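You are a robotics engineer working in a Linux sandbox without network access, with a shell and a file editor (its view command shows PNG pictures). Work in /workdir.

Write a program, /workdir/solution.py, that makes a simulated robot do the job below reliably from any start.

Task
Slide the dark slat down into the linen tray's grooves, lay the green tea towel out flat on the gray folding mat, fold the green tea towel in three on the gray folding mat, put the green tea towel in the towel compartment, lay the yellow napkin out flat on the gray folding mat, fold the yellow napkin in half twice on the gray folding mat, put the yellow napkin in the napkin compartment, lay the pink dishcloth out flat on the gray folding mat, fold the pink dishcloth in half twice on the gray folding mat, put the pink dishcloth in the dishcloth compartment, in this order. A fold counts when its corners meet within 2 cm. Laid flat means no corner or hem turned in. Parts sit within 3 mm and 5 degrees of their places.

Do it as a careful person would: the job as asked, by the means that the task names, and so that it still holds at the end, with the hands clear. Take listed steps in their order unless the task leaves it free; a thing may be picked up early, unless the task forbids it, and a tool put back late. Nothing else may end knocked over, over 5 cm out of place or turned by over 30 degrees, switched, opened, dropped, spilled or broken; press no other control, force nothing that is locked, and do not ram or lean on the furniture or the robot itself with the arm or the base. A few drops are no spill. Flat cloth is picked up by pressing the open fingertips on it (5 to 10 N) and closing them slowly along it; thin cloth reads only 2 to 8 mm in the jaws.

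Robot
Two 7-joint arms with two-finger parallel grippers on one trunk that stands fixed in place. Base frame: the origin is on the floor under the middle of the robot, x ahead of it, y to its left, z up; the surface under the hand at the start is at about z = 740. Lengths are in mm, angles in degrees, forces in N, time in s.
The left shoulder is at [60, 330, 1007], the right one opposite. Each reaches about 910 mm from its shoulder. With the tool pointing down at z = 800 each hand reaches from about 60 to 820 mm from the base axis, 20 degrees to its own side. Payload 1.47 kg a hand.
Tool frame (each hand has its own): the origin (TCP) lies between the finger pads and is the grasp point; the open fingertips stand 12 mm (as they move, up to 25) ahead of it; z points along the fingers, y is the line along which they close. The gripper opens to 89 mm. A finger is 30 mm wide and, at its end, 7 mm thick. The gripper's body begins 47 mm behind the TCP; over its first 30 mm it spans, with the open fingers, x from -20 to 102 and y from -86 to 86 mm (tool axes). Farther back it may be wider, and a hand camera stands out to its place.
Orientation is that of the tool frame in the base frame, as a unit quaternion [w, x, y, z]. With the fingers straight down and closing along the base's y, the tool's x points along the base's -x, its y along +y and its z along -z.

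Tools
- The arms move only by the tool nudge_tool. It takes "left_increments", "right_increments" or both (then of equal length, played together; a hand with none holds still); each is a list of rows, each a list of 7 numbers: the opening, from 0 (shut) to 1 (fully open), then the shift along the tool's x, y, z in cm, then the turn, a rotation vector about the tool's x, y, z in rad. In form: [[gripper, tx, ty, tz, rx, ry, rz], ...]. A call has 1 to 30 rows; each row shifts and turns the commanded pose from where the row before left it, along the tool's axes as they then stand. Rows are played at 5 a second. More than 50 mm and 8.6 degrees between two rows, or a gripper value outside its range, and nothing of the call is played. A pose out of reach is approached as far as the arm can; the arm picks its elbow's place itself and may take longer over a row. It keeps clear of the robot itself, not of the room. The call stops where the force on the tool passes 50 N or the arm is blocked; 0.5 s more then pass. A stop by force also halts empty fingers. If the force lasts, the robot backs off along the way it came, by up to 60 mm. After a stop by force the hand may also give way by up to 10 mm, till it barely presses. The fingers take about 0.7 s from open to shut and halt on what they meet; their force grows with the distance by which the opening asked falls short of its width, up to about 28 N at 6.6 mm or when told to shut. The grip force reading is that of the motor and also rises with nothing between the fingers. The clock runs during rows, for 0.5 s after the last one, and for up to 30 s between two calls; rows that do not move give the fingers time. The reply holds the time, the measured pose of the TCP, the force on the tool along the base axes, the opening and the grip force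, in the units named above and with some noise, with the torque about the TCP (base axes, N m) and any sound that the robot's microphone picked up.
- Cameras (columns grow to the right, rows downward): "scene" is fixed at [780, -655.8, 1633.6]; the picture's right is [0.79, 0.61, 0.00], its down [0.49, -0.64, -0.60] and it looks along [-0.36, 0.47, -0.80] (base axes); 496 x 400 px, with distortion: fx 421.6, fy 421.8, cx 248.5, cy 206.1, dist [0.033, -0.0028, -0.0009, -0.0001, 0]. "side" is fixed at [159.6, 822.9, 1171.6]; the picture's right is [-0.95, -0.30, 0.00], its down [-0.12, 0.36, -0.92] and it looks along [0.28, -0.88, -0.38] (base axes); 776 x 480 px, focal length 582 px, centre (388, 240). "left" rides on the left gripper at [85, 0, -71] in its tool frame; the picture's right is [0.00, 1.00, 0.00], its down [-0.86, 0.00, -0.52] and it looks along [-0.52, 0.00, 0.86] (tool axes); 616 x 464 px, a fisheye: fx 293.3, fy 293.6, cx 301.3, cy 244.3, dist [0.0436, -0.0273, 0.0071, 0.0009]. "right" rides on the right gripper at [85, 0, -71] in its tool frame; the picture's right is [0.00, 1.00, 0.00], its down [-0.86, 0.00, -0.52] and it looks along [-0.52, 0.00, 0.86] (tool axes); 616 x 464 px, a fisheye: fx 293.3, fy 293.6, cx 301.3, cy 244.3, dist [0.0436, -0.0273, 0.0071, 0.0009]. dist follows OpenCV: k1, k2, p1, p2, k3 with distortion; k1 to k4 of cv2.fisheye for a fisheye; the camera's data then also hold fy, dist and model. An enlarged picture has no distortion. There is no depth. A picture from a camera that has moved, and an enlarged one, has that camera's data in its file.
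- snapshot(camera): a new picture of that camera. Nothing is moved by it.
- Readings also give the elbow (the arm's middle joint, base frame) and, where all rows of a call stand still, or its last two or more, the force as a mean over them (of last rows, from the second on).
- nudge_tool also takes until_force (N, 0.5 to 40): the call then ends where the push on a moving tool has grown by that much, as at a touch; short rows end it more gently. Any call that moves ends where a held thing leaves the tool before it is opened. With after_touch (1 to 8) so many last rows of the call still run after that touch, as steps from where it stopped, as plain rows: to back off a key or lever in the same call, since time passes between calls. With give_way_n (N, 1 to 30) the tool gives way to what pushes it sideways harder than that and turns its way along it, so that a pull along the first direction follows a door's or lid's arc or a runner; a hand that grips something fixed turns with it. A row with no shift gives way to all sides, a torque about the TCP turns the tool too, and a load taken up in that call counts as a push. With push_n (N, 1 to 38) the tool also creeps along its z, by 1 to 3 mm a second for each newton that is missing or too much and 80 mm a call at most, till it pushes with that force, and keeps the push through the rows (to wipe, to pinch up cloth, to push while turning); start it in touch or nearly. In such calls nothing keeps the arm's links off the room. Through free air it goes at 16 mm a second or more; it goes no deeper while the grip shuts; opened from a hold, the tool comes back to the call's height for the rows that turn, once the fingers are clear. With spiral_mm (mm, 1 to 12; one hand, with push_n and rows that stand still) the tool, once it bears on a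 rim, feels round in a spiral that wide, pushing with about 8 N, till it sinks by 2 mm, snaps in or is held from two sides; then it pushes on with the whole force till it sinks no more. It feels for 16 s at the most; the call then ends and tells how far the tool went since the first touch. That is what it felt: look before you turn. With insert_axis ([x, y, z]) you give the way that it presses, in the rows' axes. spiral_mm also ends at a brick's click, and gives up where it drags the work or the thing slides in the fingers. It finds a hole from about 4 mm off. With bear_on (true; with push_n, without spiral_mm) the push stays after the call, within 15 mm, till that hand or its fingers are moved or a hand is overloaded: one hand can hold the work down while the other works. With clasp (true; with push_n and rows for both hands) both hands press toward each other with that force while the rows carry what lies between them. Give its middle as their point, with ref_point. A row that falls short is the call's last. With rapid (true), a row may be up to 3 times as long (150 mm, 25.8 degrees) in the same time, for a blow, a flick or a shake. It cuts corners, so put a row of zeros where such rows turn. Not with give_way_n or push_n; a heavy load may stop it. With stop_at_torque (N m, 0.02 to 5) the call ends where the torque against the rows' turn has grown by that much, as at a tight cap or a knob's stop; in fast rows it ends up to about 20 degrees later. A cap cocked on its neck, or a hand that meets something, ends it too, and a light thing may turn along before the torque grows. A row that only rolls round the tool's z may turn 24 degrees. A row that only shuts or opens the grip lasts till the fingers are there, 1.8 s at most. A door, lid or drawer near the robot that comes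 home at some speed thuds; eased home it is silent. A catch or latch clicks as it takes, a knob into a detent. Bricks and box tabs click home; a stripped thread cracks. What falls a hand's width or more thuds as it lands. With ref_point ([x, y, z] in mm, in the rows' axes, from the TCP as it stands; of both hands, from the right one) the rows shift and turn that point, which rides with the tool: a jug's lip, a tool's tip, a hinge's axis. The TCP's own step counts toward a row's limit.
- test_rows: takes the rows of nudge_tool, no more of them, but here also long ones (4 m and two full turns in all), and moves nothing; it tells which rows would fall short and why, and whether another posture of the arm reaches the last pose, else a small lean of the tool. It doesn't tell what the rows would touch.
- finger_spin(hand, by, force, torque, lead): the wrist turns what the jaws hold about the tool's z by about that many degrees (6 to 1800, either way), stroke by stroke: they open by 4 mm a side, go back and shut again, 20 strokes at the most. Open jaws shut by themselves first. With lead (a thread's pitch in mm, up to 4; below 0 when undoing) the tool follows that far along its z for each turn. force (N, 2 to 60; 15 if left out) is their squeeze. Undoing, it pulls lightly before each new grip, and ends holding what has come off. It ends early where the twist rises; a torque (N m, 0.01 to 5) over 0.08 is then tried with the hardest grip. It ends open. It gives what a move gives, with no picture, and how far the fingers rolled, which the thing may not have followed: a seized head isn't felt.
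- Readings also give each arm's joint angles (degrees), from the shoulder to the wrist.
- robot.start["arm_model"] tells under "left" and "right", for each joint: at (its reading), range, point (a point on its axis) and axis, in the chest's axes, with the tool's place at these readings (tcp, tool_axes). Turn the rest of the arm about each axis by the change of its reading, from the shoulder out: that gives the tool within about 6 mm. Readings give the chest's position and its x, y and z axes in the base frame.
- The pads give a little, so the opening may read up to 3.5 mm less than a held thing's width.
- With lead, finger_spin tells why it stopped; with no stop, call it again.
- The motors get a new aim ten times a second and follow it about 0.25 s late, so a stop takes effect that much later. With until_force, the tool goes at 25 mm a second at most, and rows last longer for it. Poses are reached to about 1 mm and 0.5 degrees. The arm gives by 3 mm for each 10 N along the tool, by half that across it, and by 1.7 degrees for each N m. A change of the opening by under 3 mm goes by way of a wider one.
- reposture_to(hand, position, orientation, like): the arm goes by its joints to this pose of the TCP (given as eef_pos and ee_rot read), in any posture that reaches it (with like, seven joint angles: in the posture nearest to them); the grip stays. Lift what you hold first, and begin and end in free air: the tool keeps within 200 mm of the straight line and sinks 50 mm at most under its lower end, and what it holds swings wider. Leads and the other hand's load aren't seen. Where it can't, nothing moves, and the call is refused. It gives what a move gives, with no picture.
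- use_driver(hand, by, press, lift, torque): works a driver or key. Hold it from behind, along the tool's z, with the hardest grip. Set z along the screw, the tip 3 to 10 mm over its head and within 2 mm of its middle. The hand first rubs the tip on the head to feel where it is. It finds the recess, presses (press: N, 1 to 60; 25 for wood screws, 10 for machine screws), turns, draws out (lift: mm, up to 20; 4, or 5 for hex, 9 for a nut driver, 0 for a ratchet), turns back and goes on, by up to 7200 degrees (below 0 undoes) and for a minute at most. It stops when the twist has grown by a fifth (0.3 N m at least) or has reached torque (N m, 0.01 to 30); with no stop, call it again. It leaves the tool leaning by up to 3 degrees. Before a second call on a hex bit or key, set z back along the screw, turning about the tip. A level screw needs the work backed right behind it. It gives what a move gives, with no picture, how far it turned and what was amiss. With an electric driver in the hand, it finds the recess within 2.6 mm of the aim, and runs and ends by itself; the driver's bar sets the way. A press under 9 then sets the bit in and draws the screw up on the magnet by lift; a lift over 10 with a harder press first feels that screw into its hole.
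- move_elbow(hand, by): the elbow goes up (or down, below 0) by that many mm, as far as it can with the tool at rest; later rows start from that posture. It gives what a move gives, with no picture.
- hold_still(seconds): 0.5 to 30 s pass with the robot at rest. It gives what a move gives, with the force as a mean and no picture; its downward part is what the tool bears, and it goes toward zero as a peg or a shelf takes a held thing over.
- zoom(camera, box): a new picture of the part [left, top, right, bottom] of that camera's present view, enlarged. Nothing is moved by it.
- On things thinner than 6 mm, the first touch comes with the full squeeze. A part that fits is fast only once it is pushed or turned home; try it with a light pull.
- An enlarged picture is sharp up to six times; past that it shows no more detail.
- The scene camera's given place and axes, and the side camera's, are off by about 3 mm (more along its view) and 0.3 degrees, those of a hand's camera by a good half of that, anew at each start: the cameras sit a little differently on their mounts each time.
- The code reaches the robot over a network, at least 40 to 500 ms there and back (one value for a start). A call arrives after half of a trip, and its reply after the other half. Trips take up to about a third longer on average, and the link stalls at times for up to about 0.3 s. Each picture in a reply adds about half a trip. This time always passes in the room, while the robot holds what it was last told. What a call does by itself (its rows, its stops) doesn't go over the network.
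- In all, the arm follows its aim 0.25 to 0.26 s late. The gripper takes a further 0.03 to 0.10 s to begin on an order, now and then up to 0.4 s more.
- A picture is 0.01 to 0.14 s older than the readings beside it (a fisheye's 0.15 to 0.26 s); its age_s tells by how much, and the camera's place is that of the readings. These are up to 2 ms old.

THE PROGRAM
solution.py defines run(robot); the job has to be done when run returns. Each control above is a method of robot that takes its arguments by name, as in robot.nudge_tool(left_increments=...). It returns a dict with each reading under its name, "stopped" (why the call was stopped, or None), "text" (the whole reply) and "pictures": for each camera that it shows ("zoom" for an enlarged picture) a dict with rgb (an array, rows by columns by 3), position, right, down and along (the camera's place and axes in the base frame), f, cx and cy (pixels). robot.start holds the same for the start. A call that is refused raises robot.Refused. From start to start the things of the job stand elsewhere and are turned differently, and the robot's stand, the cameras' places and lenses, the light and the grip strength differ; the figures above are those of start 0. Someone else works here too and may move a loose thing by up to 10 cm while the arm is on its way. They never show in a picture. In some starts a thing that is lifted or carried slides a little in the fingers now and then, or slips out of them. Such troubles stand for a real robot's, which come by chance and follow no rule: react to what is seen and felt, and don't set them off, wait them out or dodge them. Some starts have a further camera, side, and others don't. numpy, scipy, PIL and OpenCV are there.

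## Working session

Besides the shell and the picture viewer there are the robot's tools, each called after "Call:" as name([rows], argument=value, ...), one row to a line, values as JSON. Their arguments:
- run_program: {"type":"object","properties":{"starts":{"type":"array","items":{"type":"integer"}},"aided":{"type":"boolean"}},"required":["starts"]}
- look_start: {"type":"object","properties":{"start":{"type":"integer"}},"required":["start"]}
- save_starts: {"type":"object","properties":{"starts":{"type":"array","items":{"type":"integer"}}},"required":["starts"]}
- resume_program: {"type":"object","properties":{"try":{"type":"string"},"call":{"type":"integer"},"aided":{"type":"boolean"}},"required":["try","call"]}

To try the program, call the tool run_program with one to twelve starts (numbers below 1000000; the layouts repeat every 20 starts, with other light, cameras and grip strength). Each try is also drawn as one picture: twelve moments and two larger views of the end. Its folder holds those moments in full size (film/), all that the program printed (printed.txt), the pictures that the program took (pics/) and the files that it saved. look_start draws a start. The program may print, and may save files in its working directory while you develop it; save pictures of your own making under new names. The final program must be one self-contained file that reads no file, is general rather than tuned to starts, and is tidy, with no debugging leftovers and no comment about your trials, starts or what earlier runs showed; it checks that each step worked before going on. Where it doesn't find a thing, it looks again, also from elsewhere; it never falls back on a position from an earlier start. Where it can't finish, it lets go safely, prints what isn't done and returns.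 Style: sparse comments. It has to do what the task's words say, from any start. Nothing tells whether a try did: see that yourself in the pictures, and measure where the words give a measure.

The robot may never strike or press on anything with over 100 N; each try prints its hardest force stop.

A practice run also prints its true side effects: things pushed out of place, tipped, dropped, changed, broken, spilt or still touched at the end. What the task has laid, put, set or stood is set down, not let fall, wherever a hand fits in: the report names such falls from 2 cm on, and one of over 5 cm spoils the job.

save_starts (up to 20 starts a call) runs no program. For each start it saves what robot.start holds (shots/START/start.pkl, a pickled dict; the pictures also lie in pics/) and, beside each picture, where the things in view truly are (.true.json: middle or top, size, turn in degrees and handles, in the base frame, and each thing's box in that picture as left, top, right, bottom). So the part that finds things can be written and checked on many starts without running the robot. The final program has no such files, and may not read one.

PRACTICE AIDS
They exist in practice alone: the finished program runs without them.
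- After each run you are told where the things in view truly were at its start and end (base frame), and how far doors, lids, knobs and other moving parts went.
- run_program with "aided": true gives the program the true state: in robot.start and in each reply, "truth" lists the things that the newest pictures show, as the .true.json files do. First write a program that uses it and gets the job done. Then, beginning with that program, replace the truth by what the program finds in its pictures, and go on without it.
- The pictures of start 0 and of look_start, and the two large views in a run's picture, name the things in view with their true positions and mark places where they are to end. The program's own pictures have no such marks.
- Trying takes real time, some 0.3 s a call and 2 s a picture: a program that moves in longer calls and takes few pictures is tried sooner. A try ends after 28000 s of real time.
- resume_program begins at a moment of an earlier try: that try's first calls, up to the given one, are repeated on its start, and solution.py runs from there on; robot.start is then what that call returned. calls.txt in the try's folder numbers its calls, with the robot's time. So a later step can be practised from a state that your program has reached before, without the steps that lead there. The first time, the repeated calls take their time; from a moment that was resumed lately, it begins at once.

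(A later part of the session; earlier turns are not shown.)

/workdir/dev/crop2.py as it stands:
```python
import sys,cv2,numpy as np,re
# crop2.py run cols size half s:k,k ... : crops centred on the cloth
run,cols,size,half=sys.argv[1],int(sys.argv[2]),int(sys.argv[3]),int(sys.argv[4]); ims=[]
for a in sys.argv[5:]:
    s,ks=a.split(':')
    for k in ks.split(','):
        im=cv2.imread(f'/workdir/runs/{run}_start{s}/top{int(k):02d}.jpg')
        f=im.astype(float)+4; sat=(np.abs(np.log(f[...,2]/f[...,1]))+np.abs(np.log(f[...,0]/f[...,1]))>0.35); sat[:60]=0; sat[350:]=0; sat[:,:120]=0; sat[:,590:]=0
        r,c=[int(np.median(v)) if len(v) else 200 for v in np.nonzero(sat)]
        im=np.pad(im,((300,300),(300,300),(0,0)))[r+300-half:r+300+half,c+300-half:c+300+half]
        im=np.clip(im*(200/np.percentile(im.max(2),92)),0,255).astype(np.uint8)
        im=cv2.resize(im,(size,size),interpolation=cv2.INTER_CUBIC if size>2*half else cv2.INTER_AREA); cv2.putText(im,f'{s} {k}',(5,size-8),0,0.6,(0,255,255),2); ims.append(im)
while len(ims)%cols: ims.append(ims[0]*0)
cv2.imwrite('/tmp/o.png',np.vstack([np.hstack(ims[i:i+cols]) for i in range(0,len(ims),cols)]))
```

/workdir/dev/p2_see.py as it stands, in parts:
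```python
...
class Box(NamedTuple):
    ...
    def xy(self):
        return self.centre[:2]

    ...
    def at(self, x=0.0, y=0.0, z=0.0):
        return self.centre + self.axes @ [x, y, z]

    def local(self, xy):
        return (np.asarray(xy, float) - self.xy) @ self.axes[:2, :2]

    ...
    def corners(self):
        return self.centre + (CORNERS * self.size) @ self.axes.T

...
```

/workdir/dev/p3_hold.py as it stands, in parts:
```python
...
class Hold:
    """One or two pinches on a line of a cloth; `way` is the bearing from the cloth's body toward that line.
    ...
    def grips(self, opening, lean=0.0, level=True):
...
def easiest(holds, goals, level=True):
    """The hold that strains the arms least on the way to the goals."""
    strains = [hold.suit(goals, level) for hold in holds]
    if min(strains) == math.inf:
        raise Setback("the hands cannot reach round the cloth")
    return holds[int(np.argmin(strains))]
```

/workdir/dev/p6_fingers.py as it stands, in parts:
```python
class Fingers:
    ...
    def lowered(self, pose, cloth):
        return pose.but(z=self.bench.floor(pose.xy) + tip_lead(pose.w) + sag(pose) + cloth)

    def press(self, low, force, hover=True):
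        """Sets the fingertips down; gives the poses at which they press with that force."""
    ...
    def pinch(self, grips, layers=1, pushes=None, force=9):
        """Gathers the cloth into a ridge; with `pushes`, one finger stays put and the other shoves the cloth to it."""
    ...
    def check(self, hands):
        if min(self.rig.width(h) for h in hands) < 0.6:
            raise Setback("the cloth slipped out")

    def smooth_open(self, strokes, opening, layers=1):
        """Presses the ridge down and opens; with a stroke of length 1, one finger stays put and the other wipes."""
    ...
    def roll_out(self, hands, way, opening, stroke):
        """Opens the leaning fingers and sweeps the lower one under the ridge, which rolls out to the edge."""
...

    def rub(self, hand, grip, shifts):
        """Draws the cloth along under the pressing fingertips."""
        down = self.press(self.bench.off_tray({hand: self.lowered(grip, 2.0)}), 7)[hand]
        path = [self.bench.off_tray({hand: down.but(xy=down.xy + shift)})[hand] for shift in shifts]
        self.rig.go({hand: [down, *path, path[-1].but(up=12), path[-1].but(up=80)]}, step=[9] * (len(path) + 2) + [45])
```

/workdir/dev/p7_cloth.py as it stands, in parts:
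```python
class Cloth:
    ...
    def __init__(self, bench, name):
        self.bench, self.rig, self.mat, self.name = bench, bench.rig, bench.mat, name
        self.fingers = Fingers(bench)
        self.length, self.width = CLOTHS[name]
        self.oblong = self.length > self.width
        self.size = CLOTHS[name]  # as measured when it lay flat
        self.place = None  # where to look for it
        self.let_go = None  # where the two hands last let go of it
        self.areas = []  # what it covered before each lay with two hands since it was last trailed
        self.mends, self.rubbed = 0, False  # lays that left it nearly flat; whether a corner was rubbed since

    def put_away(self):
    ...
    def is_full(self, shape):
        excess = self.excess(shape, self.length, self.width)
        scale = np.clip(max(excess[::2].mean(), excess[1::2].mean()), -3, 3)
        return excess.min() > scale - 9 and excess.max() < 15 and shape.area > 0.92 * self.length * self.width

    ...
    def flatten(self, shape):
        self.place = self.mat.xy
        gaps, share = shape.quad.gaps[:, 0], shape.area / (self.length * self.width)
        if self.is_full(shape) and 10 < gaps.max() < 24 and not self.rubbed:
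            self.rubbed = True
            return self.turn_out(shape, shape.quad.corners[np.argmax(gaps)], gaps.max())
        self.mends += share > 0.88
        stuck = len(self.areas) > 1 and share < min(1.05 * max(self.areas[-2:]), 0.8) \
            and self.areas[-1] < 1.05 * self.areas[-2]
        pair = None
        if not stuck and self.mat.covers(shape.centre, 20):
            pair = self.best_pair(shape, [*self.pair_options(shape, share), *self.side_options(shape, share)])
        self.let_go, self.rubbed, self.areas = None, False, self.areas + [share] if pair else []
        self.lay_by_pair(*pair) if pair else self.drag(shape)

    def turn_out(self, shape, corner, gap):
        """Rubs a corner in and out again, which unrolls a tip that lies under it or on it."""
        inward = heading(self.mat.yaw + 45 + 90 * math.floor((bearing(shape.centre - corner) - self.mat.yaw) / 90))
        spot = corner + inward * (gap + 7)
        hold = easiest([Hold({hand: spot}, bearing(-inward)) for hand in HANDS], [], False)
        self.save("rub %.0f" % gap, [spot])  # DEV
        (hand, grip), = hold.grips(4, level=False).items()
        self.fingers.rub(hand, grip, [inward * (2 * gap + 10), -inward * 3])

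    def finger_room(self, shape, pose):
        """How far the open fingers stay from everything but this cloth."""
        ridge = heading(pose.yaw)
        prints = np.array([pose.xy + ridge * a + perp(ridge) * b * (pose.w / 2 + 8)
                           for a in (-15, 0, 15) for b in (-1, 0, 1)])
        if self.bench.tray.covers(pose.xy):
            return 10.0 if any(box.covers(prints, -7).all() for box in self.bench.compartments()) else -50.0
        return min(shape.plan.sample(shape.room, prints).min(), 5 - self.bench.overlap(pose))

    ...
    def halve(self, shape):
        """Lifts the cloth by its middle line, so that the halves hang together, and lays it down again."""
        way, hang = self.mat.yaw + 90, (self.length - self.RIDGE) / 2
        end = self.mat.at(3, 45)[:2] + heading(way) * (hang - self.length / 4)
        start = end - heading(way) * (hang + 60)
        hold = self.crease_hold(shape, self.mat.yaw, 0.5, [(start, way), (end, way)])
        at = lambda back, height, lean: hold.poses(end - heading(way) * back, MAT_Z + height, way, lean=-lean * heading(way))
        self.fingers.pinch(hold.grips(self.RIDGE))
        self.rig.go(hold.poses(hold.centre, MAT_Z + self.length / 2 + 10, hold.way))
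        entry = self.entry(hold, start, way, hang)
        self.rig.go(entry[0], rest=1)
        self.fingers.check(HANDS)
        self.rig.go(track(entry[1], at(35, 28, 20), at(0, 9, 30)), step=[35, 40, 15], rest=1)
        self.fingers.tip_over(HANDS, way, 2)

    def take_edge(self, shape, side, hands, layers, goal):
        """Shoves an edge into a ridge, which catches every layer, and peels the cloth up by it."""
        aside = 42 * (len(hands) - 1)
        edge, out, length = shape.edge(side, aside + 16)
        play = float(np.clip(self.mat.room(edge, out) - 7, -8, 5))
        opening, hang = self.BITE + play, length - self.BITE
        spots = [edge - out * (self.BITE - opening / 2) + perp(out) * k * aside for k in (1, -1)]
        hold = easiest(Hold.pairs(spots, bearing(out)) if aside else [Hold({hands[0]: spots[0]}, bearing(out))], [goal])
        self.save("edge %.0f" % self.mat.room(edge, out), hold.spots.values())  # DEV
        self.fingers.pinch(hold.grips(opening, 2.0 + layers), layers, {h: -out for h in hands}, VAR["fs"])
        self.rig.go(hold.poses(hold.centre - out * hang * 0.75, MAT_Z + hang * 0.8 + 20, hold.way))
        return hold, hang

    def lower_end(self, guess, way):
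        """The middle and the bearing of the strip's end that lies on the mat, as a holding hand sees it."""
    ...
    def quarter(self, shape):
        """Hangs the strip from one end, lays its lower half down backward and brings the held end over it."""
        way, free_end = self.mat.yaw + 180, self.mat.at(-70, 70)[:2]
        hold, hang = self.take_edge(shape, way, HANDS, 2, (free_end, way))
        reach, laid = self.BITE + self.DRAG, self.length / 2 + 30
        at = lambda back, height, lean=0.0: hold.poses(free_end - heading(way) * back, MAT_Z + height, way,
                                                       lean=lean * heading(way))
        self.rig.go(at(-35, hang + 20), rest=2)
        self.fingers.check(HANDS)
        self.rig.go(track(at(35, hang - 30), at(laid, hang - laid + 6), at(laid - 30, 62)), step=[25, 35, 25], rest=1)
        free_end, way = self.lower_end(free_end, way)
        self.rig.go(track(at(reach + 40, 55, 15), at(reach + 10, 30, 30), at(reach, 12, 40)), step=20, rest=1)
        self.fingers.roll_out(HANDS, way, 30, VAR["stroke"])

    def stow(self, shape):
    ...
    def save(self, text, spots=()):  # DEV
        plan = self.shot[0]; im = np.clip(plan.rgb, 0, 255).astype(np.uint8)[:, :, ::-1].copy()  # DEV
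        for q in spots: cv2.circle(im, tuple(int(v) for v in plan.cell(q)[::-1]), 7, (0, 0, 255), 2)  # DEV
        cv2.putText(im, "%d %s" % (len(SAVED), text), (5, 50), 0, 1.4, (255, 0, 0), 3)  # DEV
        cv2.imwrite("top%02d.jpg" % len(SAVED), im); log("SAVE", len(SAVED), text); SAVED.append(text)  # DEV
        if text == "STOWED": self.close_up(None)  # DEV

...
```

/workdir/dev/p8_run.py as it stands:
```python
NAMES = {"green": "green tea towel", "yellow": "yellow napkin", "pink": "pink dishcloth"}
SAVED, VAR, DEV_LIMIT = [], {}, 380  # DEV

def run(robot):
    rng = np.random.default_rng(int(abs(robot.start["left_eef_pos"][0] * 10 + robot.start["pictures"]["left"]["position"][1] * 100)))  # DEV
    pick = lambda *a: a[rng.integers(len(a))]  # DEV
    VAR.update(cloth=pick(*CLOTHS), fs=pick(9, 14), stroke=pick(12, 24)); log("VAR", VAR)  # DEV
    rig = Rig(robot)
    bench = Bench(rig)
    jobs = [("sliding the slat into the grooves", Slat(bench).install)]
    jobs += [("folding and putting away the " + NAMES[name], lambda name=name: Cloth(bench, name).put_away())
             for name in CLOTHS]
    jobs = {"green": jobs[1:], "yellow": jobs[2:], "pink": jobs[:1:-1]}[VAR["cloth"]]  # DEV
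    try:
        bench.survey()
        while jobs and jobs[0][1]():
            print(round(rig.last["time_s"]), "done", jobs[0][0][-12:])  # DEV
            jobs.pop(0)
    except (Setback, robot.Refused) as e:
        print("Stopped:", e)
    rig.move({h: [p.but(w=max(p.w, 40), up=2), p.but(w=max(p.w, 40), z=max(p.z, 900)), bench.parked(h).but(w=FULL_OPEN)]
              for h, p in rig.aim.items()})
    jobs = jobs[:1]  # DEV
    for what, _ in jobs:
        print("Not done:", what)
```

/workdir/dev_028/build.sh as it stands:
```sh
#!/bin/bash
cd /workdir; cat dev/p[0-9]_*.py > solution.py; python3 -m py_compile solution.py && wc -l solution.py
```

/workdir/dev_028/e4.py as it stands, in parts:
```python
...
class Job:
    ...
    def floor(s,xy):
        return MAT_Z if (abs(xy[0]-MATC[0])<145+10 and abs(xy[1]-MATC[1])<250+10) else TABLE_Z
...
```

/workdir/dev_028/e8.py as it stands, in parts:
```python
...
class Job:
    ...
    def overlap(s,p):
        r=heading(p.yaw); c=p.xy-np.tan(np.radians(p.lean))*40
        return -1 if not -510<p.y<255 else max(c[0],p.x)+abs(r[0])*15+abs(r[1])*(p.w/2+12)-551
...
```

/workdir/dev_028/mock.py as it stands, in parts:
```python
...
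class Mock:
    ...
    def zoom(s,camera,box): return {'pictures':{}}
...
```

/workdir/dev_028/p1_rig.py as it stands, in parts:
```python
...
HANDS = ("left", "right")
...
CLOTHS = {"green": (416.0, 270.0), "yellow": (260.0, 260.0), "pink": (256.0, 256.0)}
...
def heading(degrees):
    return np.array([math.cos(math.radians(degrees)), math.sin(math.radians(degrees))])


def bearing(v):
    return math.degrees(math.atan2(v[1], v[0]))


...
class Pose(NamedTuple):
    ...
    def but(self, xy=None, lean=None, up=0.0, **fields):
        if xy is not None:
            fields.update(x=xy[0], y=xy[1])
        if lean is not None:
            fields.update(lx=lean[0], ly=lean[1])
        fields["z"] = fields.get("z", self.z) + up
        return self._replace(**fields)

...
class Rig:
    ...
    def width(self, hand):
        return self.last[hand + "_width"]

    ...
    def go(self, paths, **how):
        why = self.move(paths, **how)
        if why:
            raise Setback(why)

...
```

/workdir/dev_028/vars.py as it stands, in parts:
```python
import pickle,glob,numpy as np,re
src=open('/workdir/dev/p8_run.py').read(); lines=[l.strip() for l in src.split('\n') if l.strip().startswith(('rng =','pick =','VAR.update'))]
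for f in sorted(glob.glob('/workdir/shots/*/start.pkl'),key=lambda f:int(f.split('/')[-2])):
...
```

View /tmp/o.png

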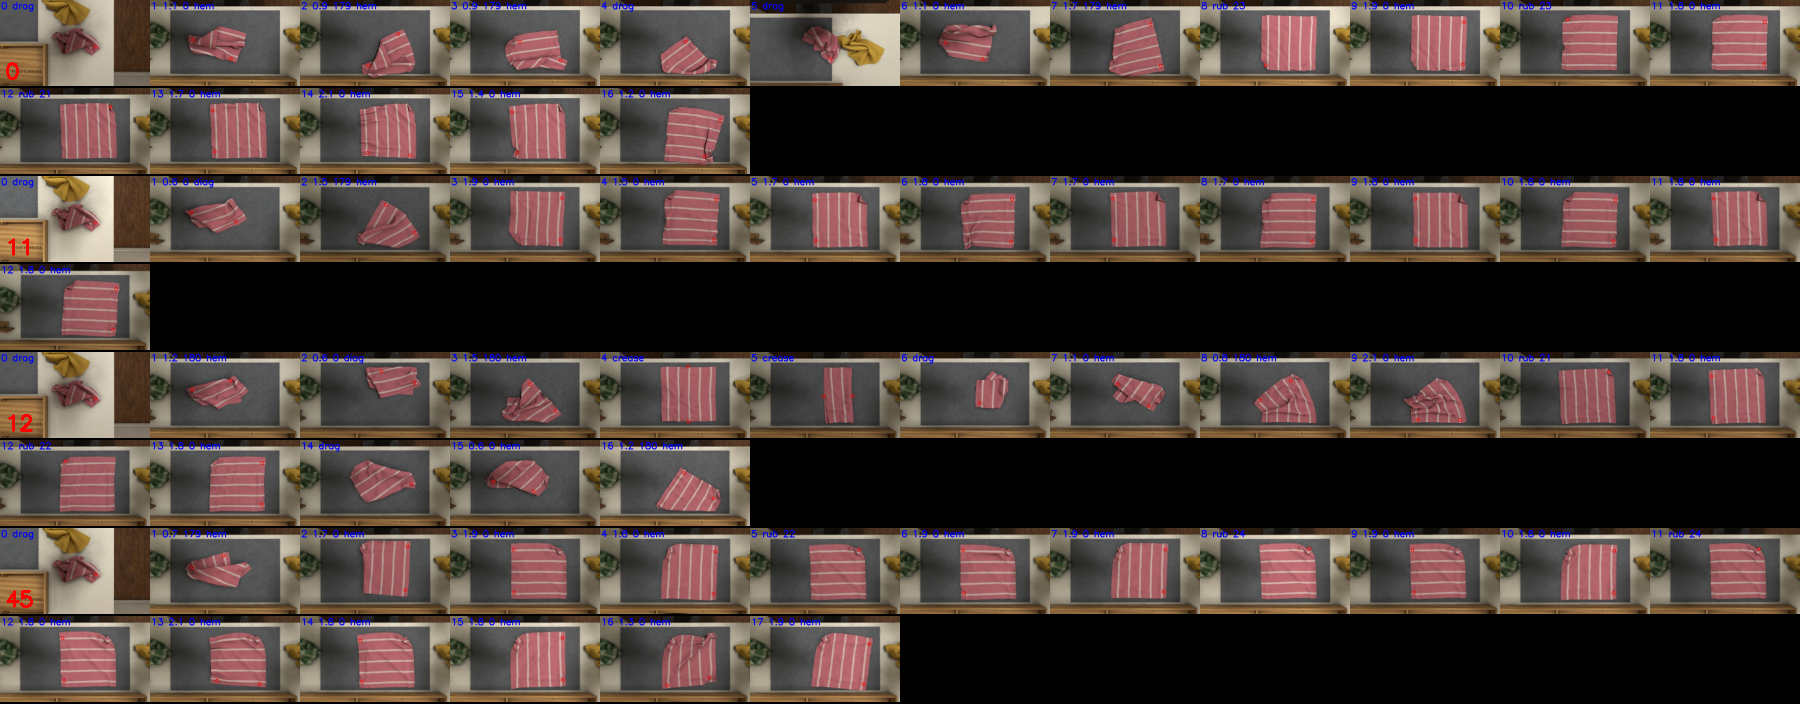

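```bash
cd /workdir; python3 dev/crop2.py 035 5 380 160 0:8,9,10,12,13 11:4,5,6,7,8 12:10,11,12,13 45:2,3,5,6,8,11
```

```text
(no output)
```

View /tmp/o.png

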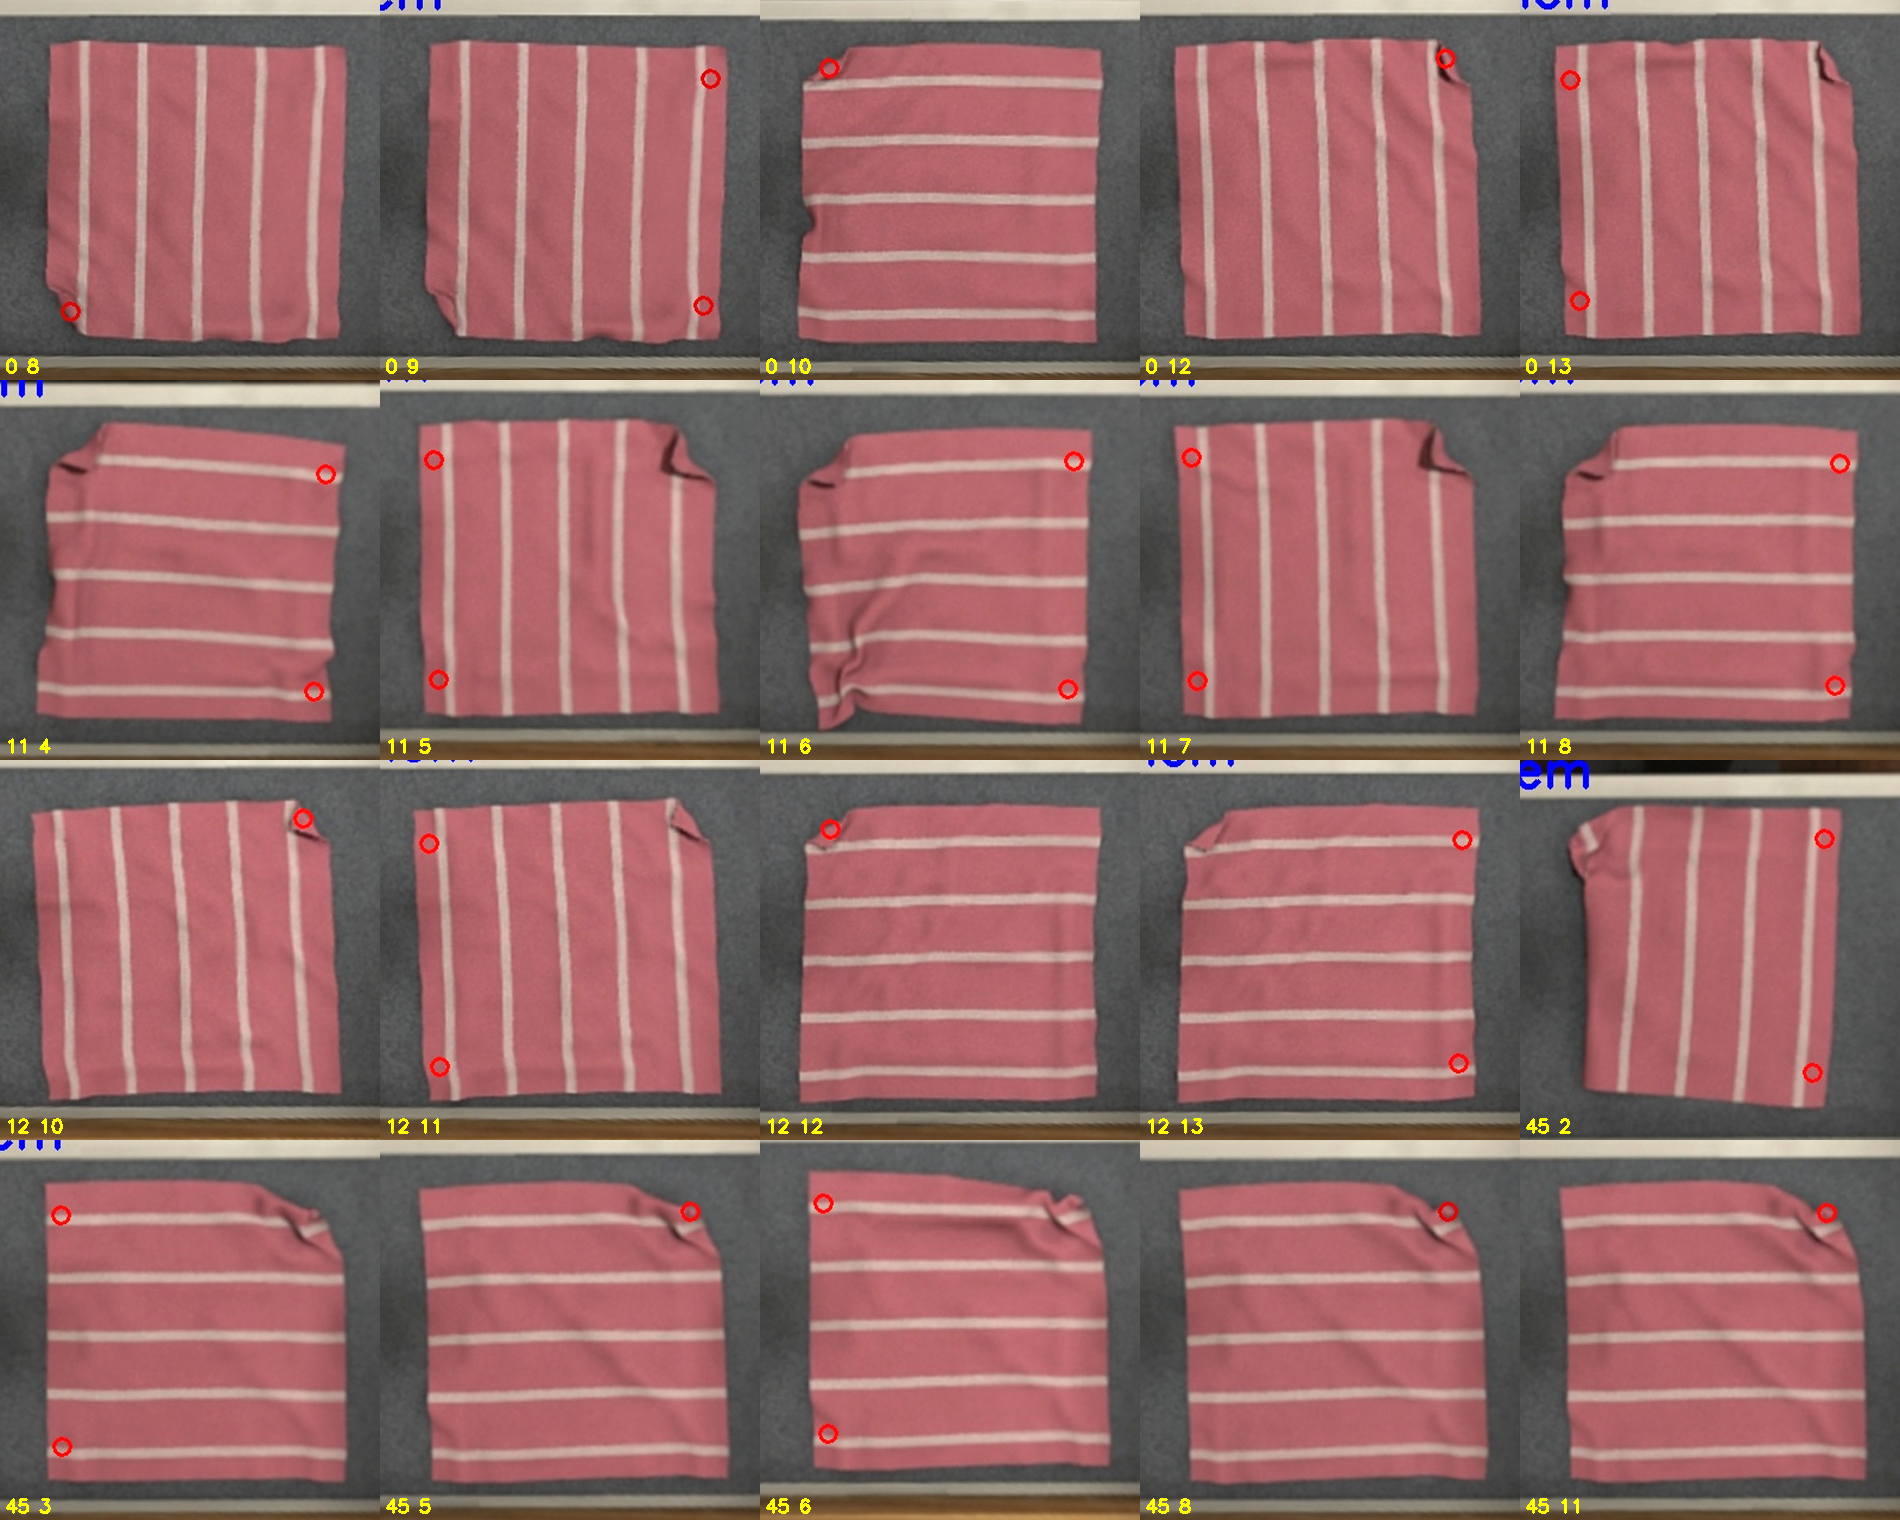

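```bash
cd /workdir; python3 - <<'E'
import re
p='dev/p7_cloth.py'; s=open(p).read()
s=s.replace("""        self.mends, self.rubbed = 0, False  # lays that left it nearly flat; whether a corner was rubbed since
""","""        self.mends, self.rubs = 0, 0  # lays that left it nearly flat; tries at a corner since the last lay
""")
s=s.replace("""        if self.is_full(shape) and 10 < gaps.max() < 24 and not self.rubbed:
            self.rubbed = True
            return self.turn_out(shape, shape.quad.corners[np.argmax(gaps)], gaps.max())
""","""        if self.is_full(shape) and 10 < gaps.max() < (38, 24, 0)[self.rubs]:
            self.rubs += 1
            return self.turn_out(shape, shape.quad.corners[np.argmax(gaps)], gaps.max(), self.rubs == 1)
""")
s=s.replace("""        self.let_go, self.rubbed, self.areas = None, False, self.areas + [share] if pair else []""","""        self.let_go, self.rubs, self.areas = None, 0, self.areas + [share] if pair else []""")
a=s.index("    def turn_out("); b=s.index("    def finger_room(")
s=s[:a]+'''    def turn_out(self, shape, corner, gap, on_top):
        """Wipes a corner outward if its tip lies on top; a tip that lies under it unrolls when rubbed in and out."""
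        inward = heading(self.mat.yaw + 45 + 90 * math.floor((bearing(shape.centre - corner) - self.mat.yaw) / 90))
        reach = min(2 * gap + 22, 84) if on_top else gap + 7
        hold = easiest([Hold({hand: corner + inward * reach}, bearing(-inward)) for hand in HANDS], [], False)
        self.save("%s %.0f" % ("wipe" if on_top else "rub", gap), hold.spots.values())  # DEV
        (hand, grip), = hold.grips(0 if on_top else 4, level=on_top).items()
        if on_top:
            self.fingers.wipe(hand, grip, -inward, reach)
        else:
            self.fingers.rub(hand, grip, [inward * (2 * gap + 10), -inward * 3])

'''+s[b:]
s=s.replace("""        end = self.mat.at(3, 45)[:2] + heading(way)""","""        end = self.mat.at(3, self.middle + 8)[:2] + heading(way)""")
s=s.replace("""self.mat.at(-70, 70)[:2]""","""self.mat.at(-70, self.middle)[:2]""")
s=s.replace("""        self.oblong = self.length > self.width
""","""        self.oblong = self.length > self.width
        self.middle = float(np.clip(self.mat.local([self.mat.xy[0], 0.0])[1], -90, 90))  # where both arms reach alike
""")
s=s.replace("""        aside = 42 * (len(hands) - 1)""","""        aside = VAR["aside"] * (len(hands) - 1)""")
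s=s.replace("""        self.fingers.pinch(hold.grips(opening, 2.0 + layers), layers, {h: -out for h in hands}, VAR["fs"])
""","""        self.fingers.pinch(hold.grips(opening, 2.0 + layers), layers, {h: -out for h in hands}, VAR["fs"])
        if aside: self.film("shut", new=True)  # DEV
""")
s=s.replace("""        self.rig.go(at(-35, hang + 20), rest=2)
        self.fingers.check(HANDS)
""","""        self.rig.go(at(-35, hang + 20), rest=2)
        self.film("hang")  # DEV
        self.fingers.check(HANDS)
""")
s=s.replace("""        free_end, way = self.lower_end(free_end, way)
""","""        self.film("lower")  # DEV
        free_end, way = self.lower_end(free_end, way)
""")
s=s.replace("""        self.fingers.roll_out(HANDS, way, 30, VAR["stroke"])
""","""        self.film("end")  # DEV
        self.fingers.roll_out(HANDS, way, 30, VAR["stroke"])
""")
s+='''
    def film(self, text, new=False):  # DEV
        if new: self.frames = []  # DEV
        col = []  # DEV
        for h in HANDS:  # DEV
            z = self.rig.robot.zoom(camera=h, box=[121, 120, 481, 390])["pictures"]["zoom"]["rgb"][:, :, ::-1]  # DEV
            z = cv2.resize(np.clip(z * (170 / np.percentile(z.max(2), 85)), 0, 255).astype(np.uint8), (400, 300), interpolation=cv2.INTER_AREA)  # DEV
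            cv2.putText(z, "%s %s w%.1f" % (h[0], text, self.rig.width(h)), (4, 16), 0, 0.55, (0, 255, 255), 1); col.append(z)  # DEV
        self.frames.append(np.vstack(col)); cv2.imwrite("film%02d.jpg" % len(SAVED), np.hstack(self.frames))  # DEV
'''
open(p,'w').write(s)
p='dev/p6_fingers.py'; s=open(p).read()
s=s.replace('''    def rub(self, hand, grip, shifts):''','''    def wipe(self, hand, grip, way, length):
        """Holds the cloth down with one finger while the other wipes along it."""
        length -= max(self.bench.overlap(grip.but(xy=grip.xy + way * length / 2, w=length)), 0) * 1.4
        self.press({hand: self.lowered(grip, 1.0)}, 6)
        self.smooth_open({hand: way}, max(length, 10))

    def rub(self, hand, grip, shifts):''')
open(p,'w').write(s)
p='dev/p8_run.py'; s=open(p).read()
s=s.replace("[], {}, 380","[], {}, 260")
s=s.replace('''VAR.update(cloth=pick(*CLOTHS), fs=pick(9, 14), stroke=pick(12, 24))''','''VAR.update(cloth=pick("yellow", "yellow", "pink"), fs=pick(9, 14), stroke=pick(12, 24), aside=pick(42, 48))''')
open(p,'w').write(s)
E
bash dev/build.sh; cat dev/vars.py; python3 dev/vars.py; cat dev/t.py | head -80
```

```text
1755 solution.py
import pickle,glob,numpy as np,re
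src=open('/workdir/dev/p8_run.py').read(); lines=[l.strip() for l in src.split('\n') if l.strip().startswith(('rng =','pick =','VAR.update'))]
for f in sorted(glob.glob('/workdir/shots/*/start.pkl'),key=lambda f:int(f.split('/')[-2])):
    class R: start=pickle.load(open(f,'rb'))
    g=dict(np=np,robot=R,VAR={},CLOTHS=['green','yellow','pink'],log=lambda *a:None); exec('\n'.join(lines),g)
    print(f.split('/')[-2],*g['VAR'].values(),end=' | ')
0 pink 14 12 42 | 1 yellow 14 12 48 | 2 yellow 14 12 42 | 3 yellow 9 24 42 | 4 pink 14 12 48 | 5 yellow 14 12 42 | 6 pink 14 12 48 | 7 yellow 14 12 42 | 8 yellow 9 24 48 | 9 yellow 14 12 42 | 10 pink 14 12 48 | 11 pink 14 24 42 | 12 pink 9 12 42 | 13 yellow 9 12 48 | 14 pink 9 12 48 | 15 yellow 14 24 48 | 16 pink 14 12 42 | 17 yellow 14 12 42 | 18 pink 9 12 42 | 19 yellow 9 24 42 | 30 yellow 9 24 48 | 34 yellow 9 12 42 | 35 pink 9 24 42 | 36 yellow 9 24 42 | 37 pink 9 24 42 | 38 pink 9 24 48 | 39 yellow 14 12 48 | 40 yellow 14 12 42 | 41 yellow 14 12 42 | 42 yellow 14 12 42 | 43 pink 9 12 42 | 44 pink 14 12 42 | 45 pink 14 24 48 | 46 yellow 14 24 42 | 47 pink 14 12 42 | 48 yellow 9 12 48 | 49 pink 9 12 42 | 50 pink 9 24 48 | 51 yellow 9 12 48 | 52 yellow 9 24 48 | import sys,os,glob,traceback; sys.path.insert(0,'/workdir/dev'); os.makedirs('/tmp/mk',exist_ok=True); os.chdir('/tmp/mk')
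from mock import *
src=''.join(open(f).read() for f in sorted(glob.glob('/workdir/dev/p[0-9]_*.py')))
Mock.zoom=lambda s,camera,box:{'pictures':{'zoom':{'rgb':np.zeros((4,4,3),np.uint8)}}}
a,b=int(sys.argv[1]),int(sys.argv[2])
for idx in range(a,b):
    rng=np.random.default_rng(idx)
    name='GYK'[idx%3]; n={'G':'green','Y':'yellow','K':'pink'}[name]
    heap={'G':rect((374,-418),110,170,10),'Y':rect((387,293),120,170,30),'K':rect((540,346),80,170,0)}[name]
    def blob():
        k=rng.integers(3,8); t=np.sort(rng.uniform(0,6.28,k)); r=rng.uniform(70,190,k)
        return np.c_[400+rng.normal(0,25)+0.75*r*np.cos(t),-70+rng.normal(0,40)+r*np.sin(t)]
    cone=[[[390,-250],[310,0],[480,120],[500,-40]] if idx%2 else rect((400,-70),240,200,25*idx)]
    if idx>=6: cone+=[blob() for _ in range(3)]
    c=np.array([400,-70])+(rng.normal(0,8,2) if idx>=6 else 0); y=rng.normal(0,4)
    L={'Y':260,'K':256}.get(name)
    seq=[heap]+cone+([rect(c,250,416,y),rect(c,270,416,y),rect((400,-70),270,416,2),rect((400,60),270,140),rect((652,-314),140,270)] if name=='G' else [rect(c,L,235,y),rect(c,L,L,y),rect((400,-70),L,L,3),rect((404,-10),L,130,y),rect((404,-10),130,130,y),rect((652,-53 if name=='Y' else 131),130,130)])
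    g={}; exec(src.replace('{"green": jobs[1:], "yellow": jobs[2:], "pink": jobs[:1:-1]}[VAR["cloth"]]','jobs[1:]'),g); m=Mock(idx%20,[[(n,p)] for p in seq]); m.t=31
    def survey(self): self.tray=g['Box'].level((652,-130),740,0,g['TRAY_SIZE']); self.mat=g['Box'].level((401,-70),740,0,g['MAT_SIZE'])
    g['Bench'].survey=survey; g['Bench'].recheck_tray=lambda s,v:None; g['Slat'].install=lambda s:True
    g['CLOTHS']={n:g['CLOTHS'][n]}
    oplan=g['Rig'].plan
    def plan(self,*a):
        c=oplan(self,*a)
        for h,ps in c.items():
            j=max(abs(g['wrist_turn'](h,p.xy,p.yaw)) for p in ps[1:]); st=max(g['stretch_of'](h,p) for p in ps[1:])
            if j>160 or st>645: print('  LIMIT',idx,h,round(j),round(st),np.round(ps[-1]),[f.name for f in traceback.extract_stack()[-6:-2]])
        return c
    g['Rig'].plan=plan
    try: g['run'](m)
    except Exception: traceback.print_exc(limit=-3)
    print('==',idx,n,round(m.t),m.k,len(seq),g['SAVED'])
```

```bash
cd /workdir; sed -i 's/np.zeros((4,4,3),np.uint8)/np.full((4,4,3),9,np.uint8)/' dev/t.py; timeout 500 python3 dev/t.py 1 6 2>&1 | tail -30
```

```text
171 done ellow napkin
== 1 yellow 174 7 8 ['drag', '0.7 180 hem', '2.0 0 hem', 'crease', 'crease', 'edge 16', 'edge 77', 'STOWED']
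178 done nk dishcloth
== 2 pink 180 7 8 ['drag', '2.0 0 hem', '2.0 0 hem', 'crease', 'crease', 'edge 18', 'edge 76', 'STOWED']
160 done en tea towel
== 3 green 162 6 7 ['drag', '0.5 0 diag', '2.2 0 hem', '2.1 180 hem', 'crease', 'edge 8', 'STOWED']
172 done ellow napkin
== 4 yellow 175 7 8 ['drag', '1.9 180 hem', '1.9 0 hem', 'crease', 'crease', 'edge 17', 'edge 77', 'STOWED']
176 done nk dishcloth
== 5 pink 178 7 8 ['drag', '0.6 180 hem', '1.9 0 hem', 'crease', 'crease', 'edge 18', 'edge 76', 'STOWED']
```

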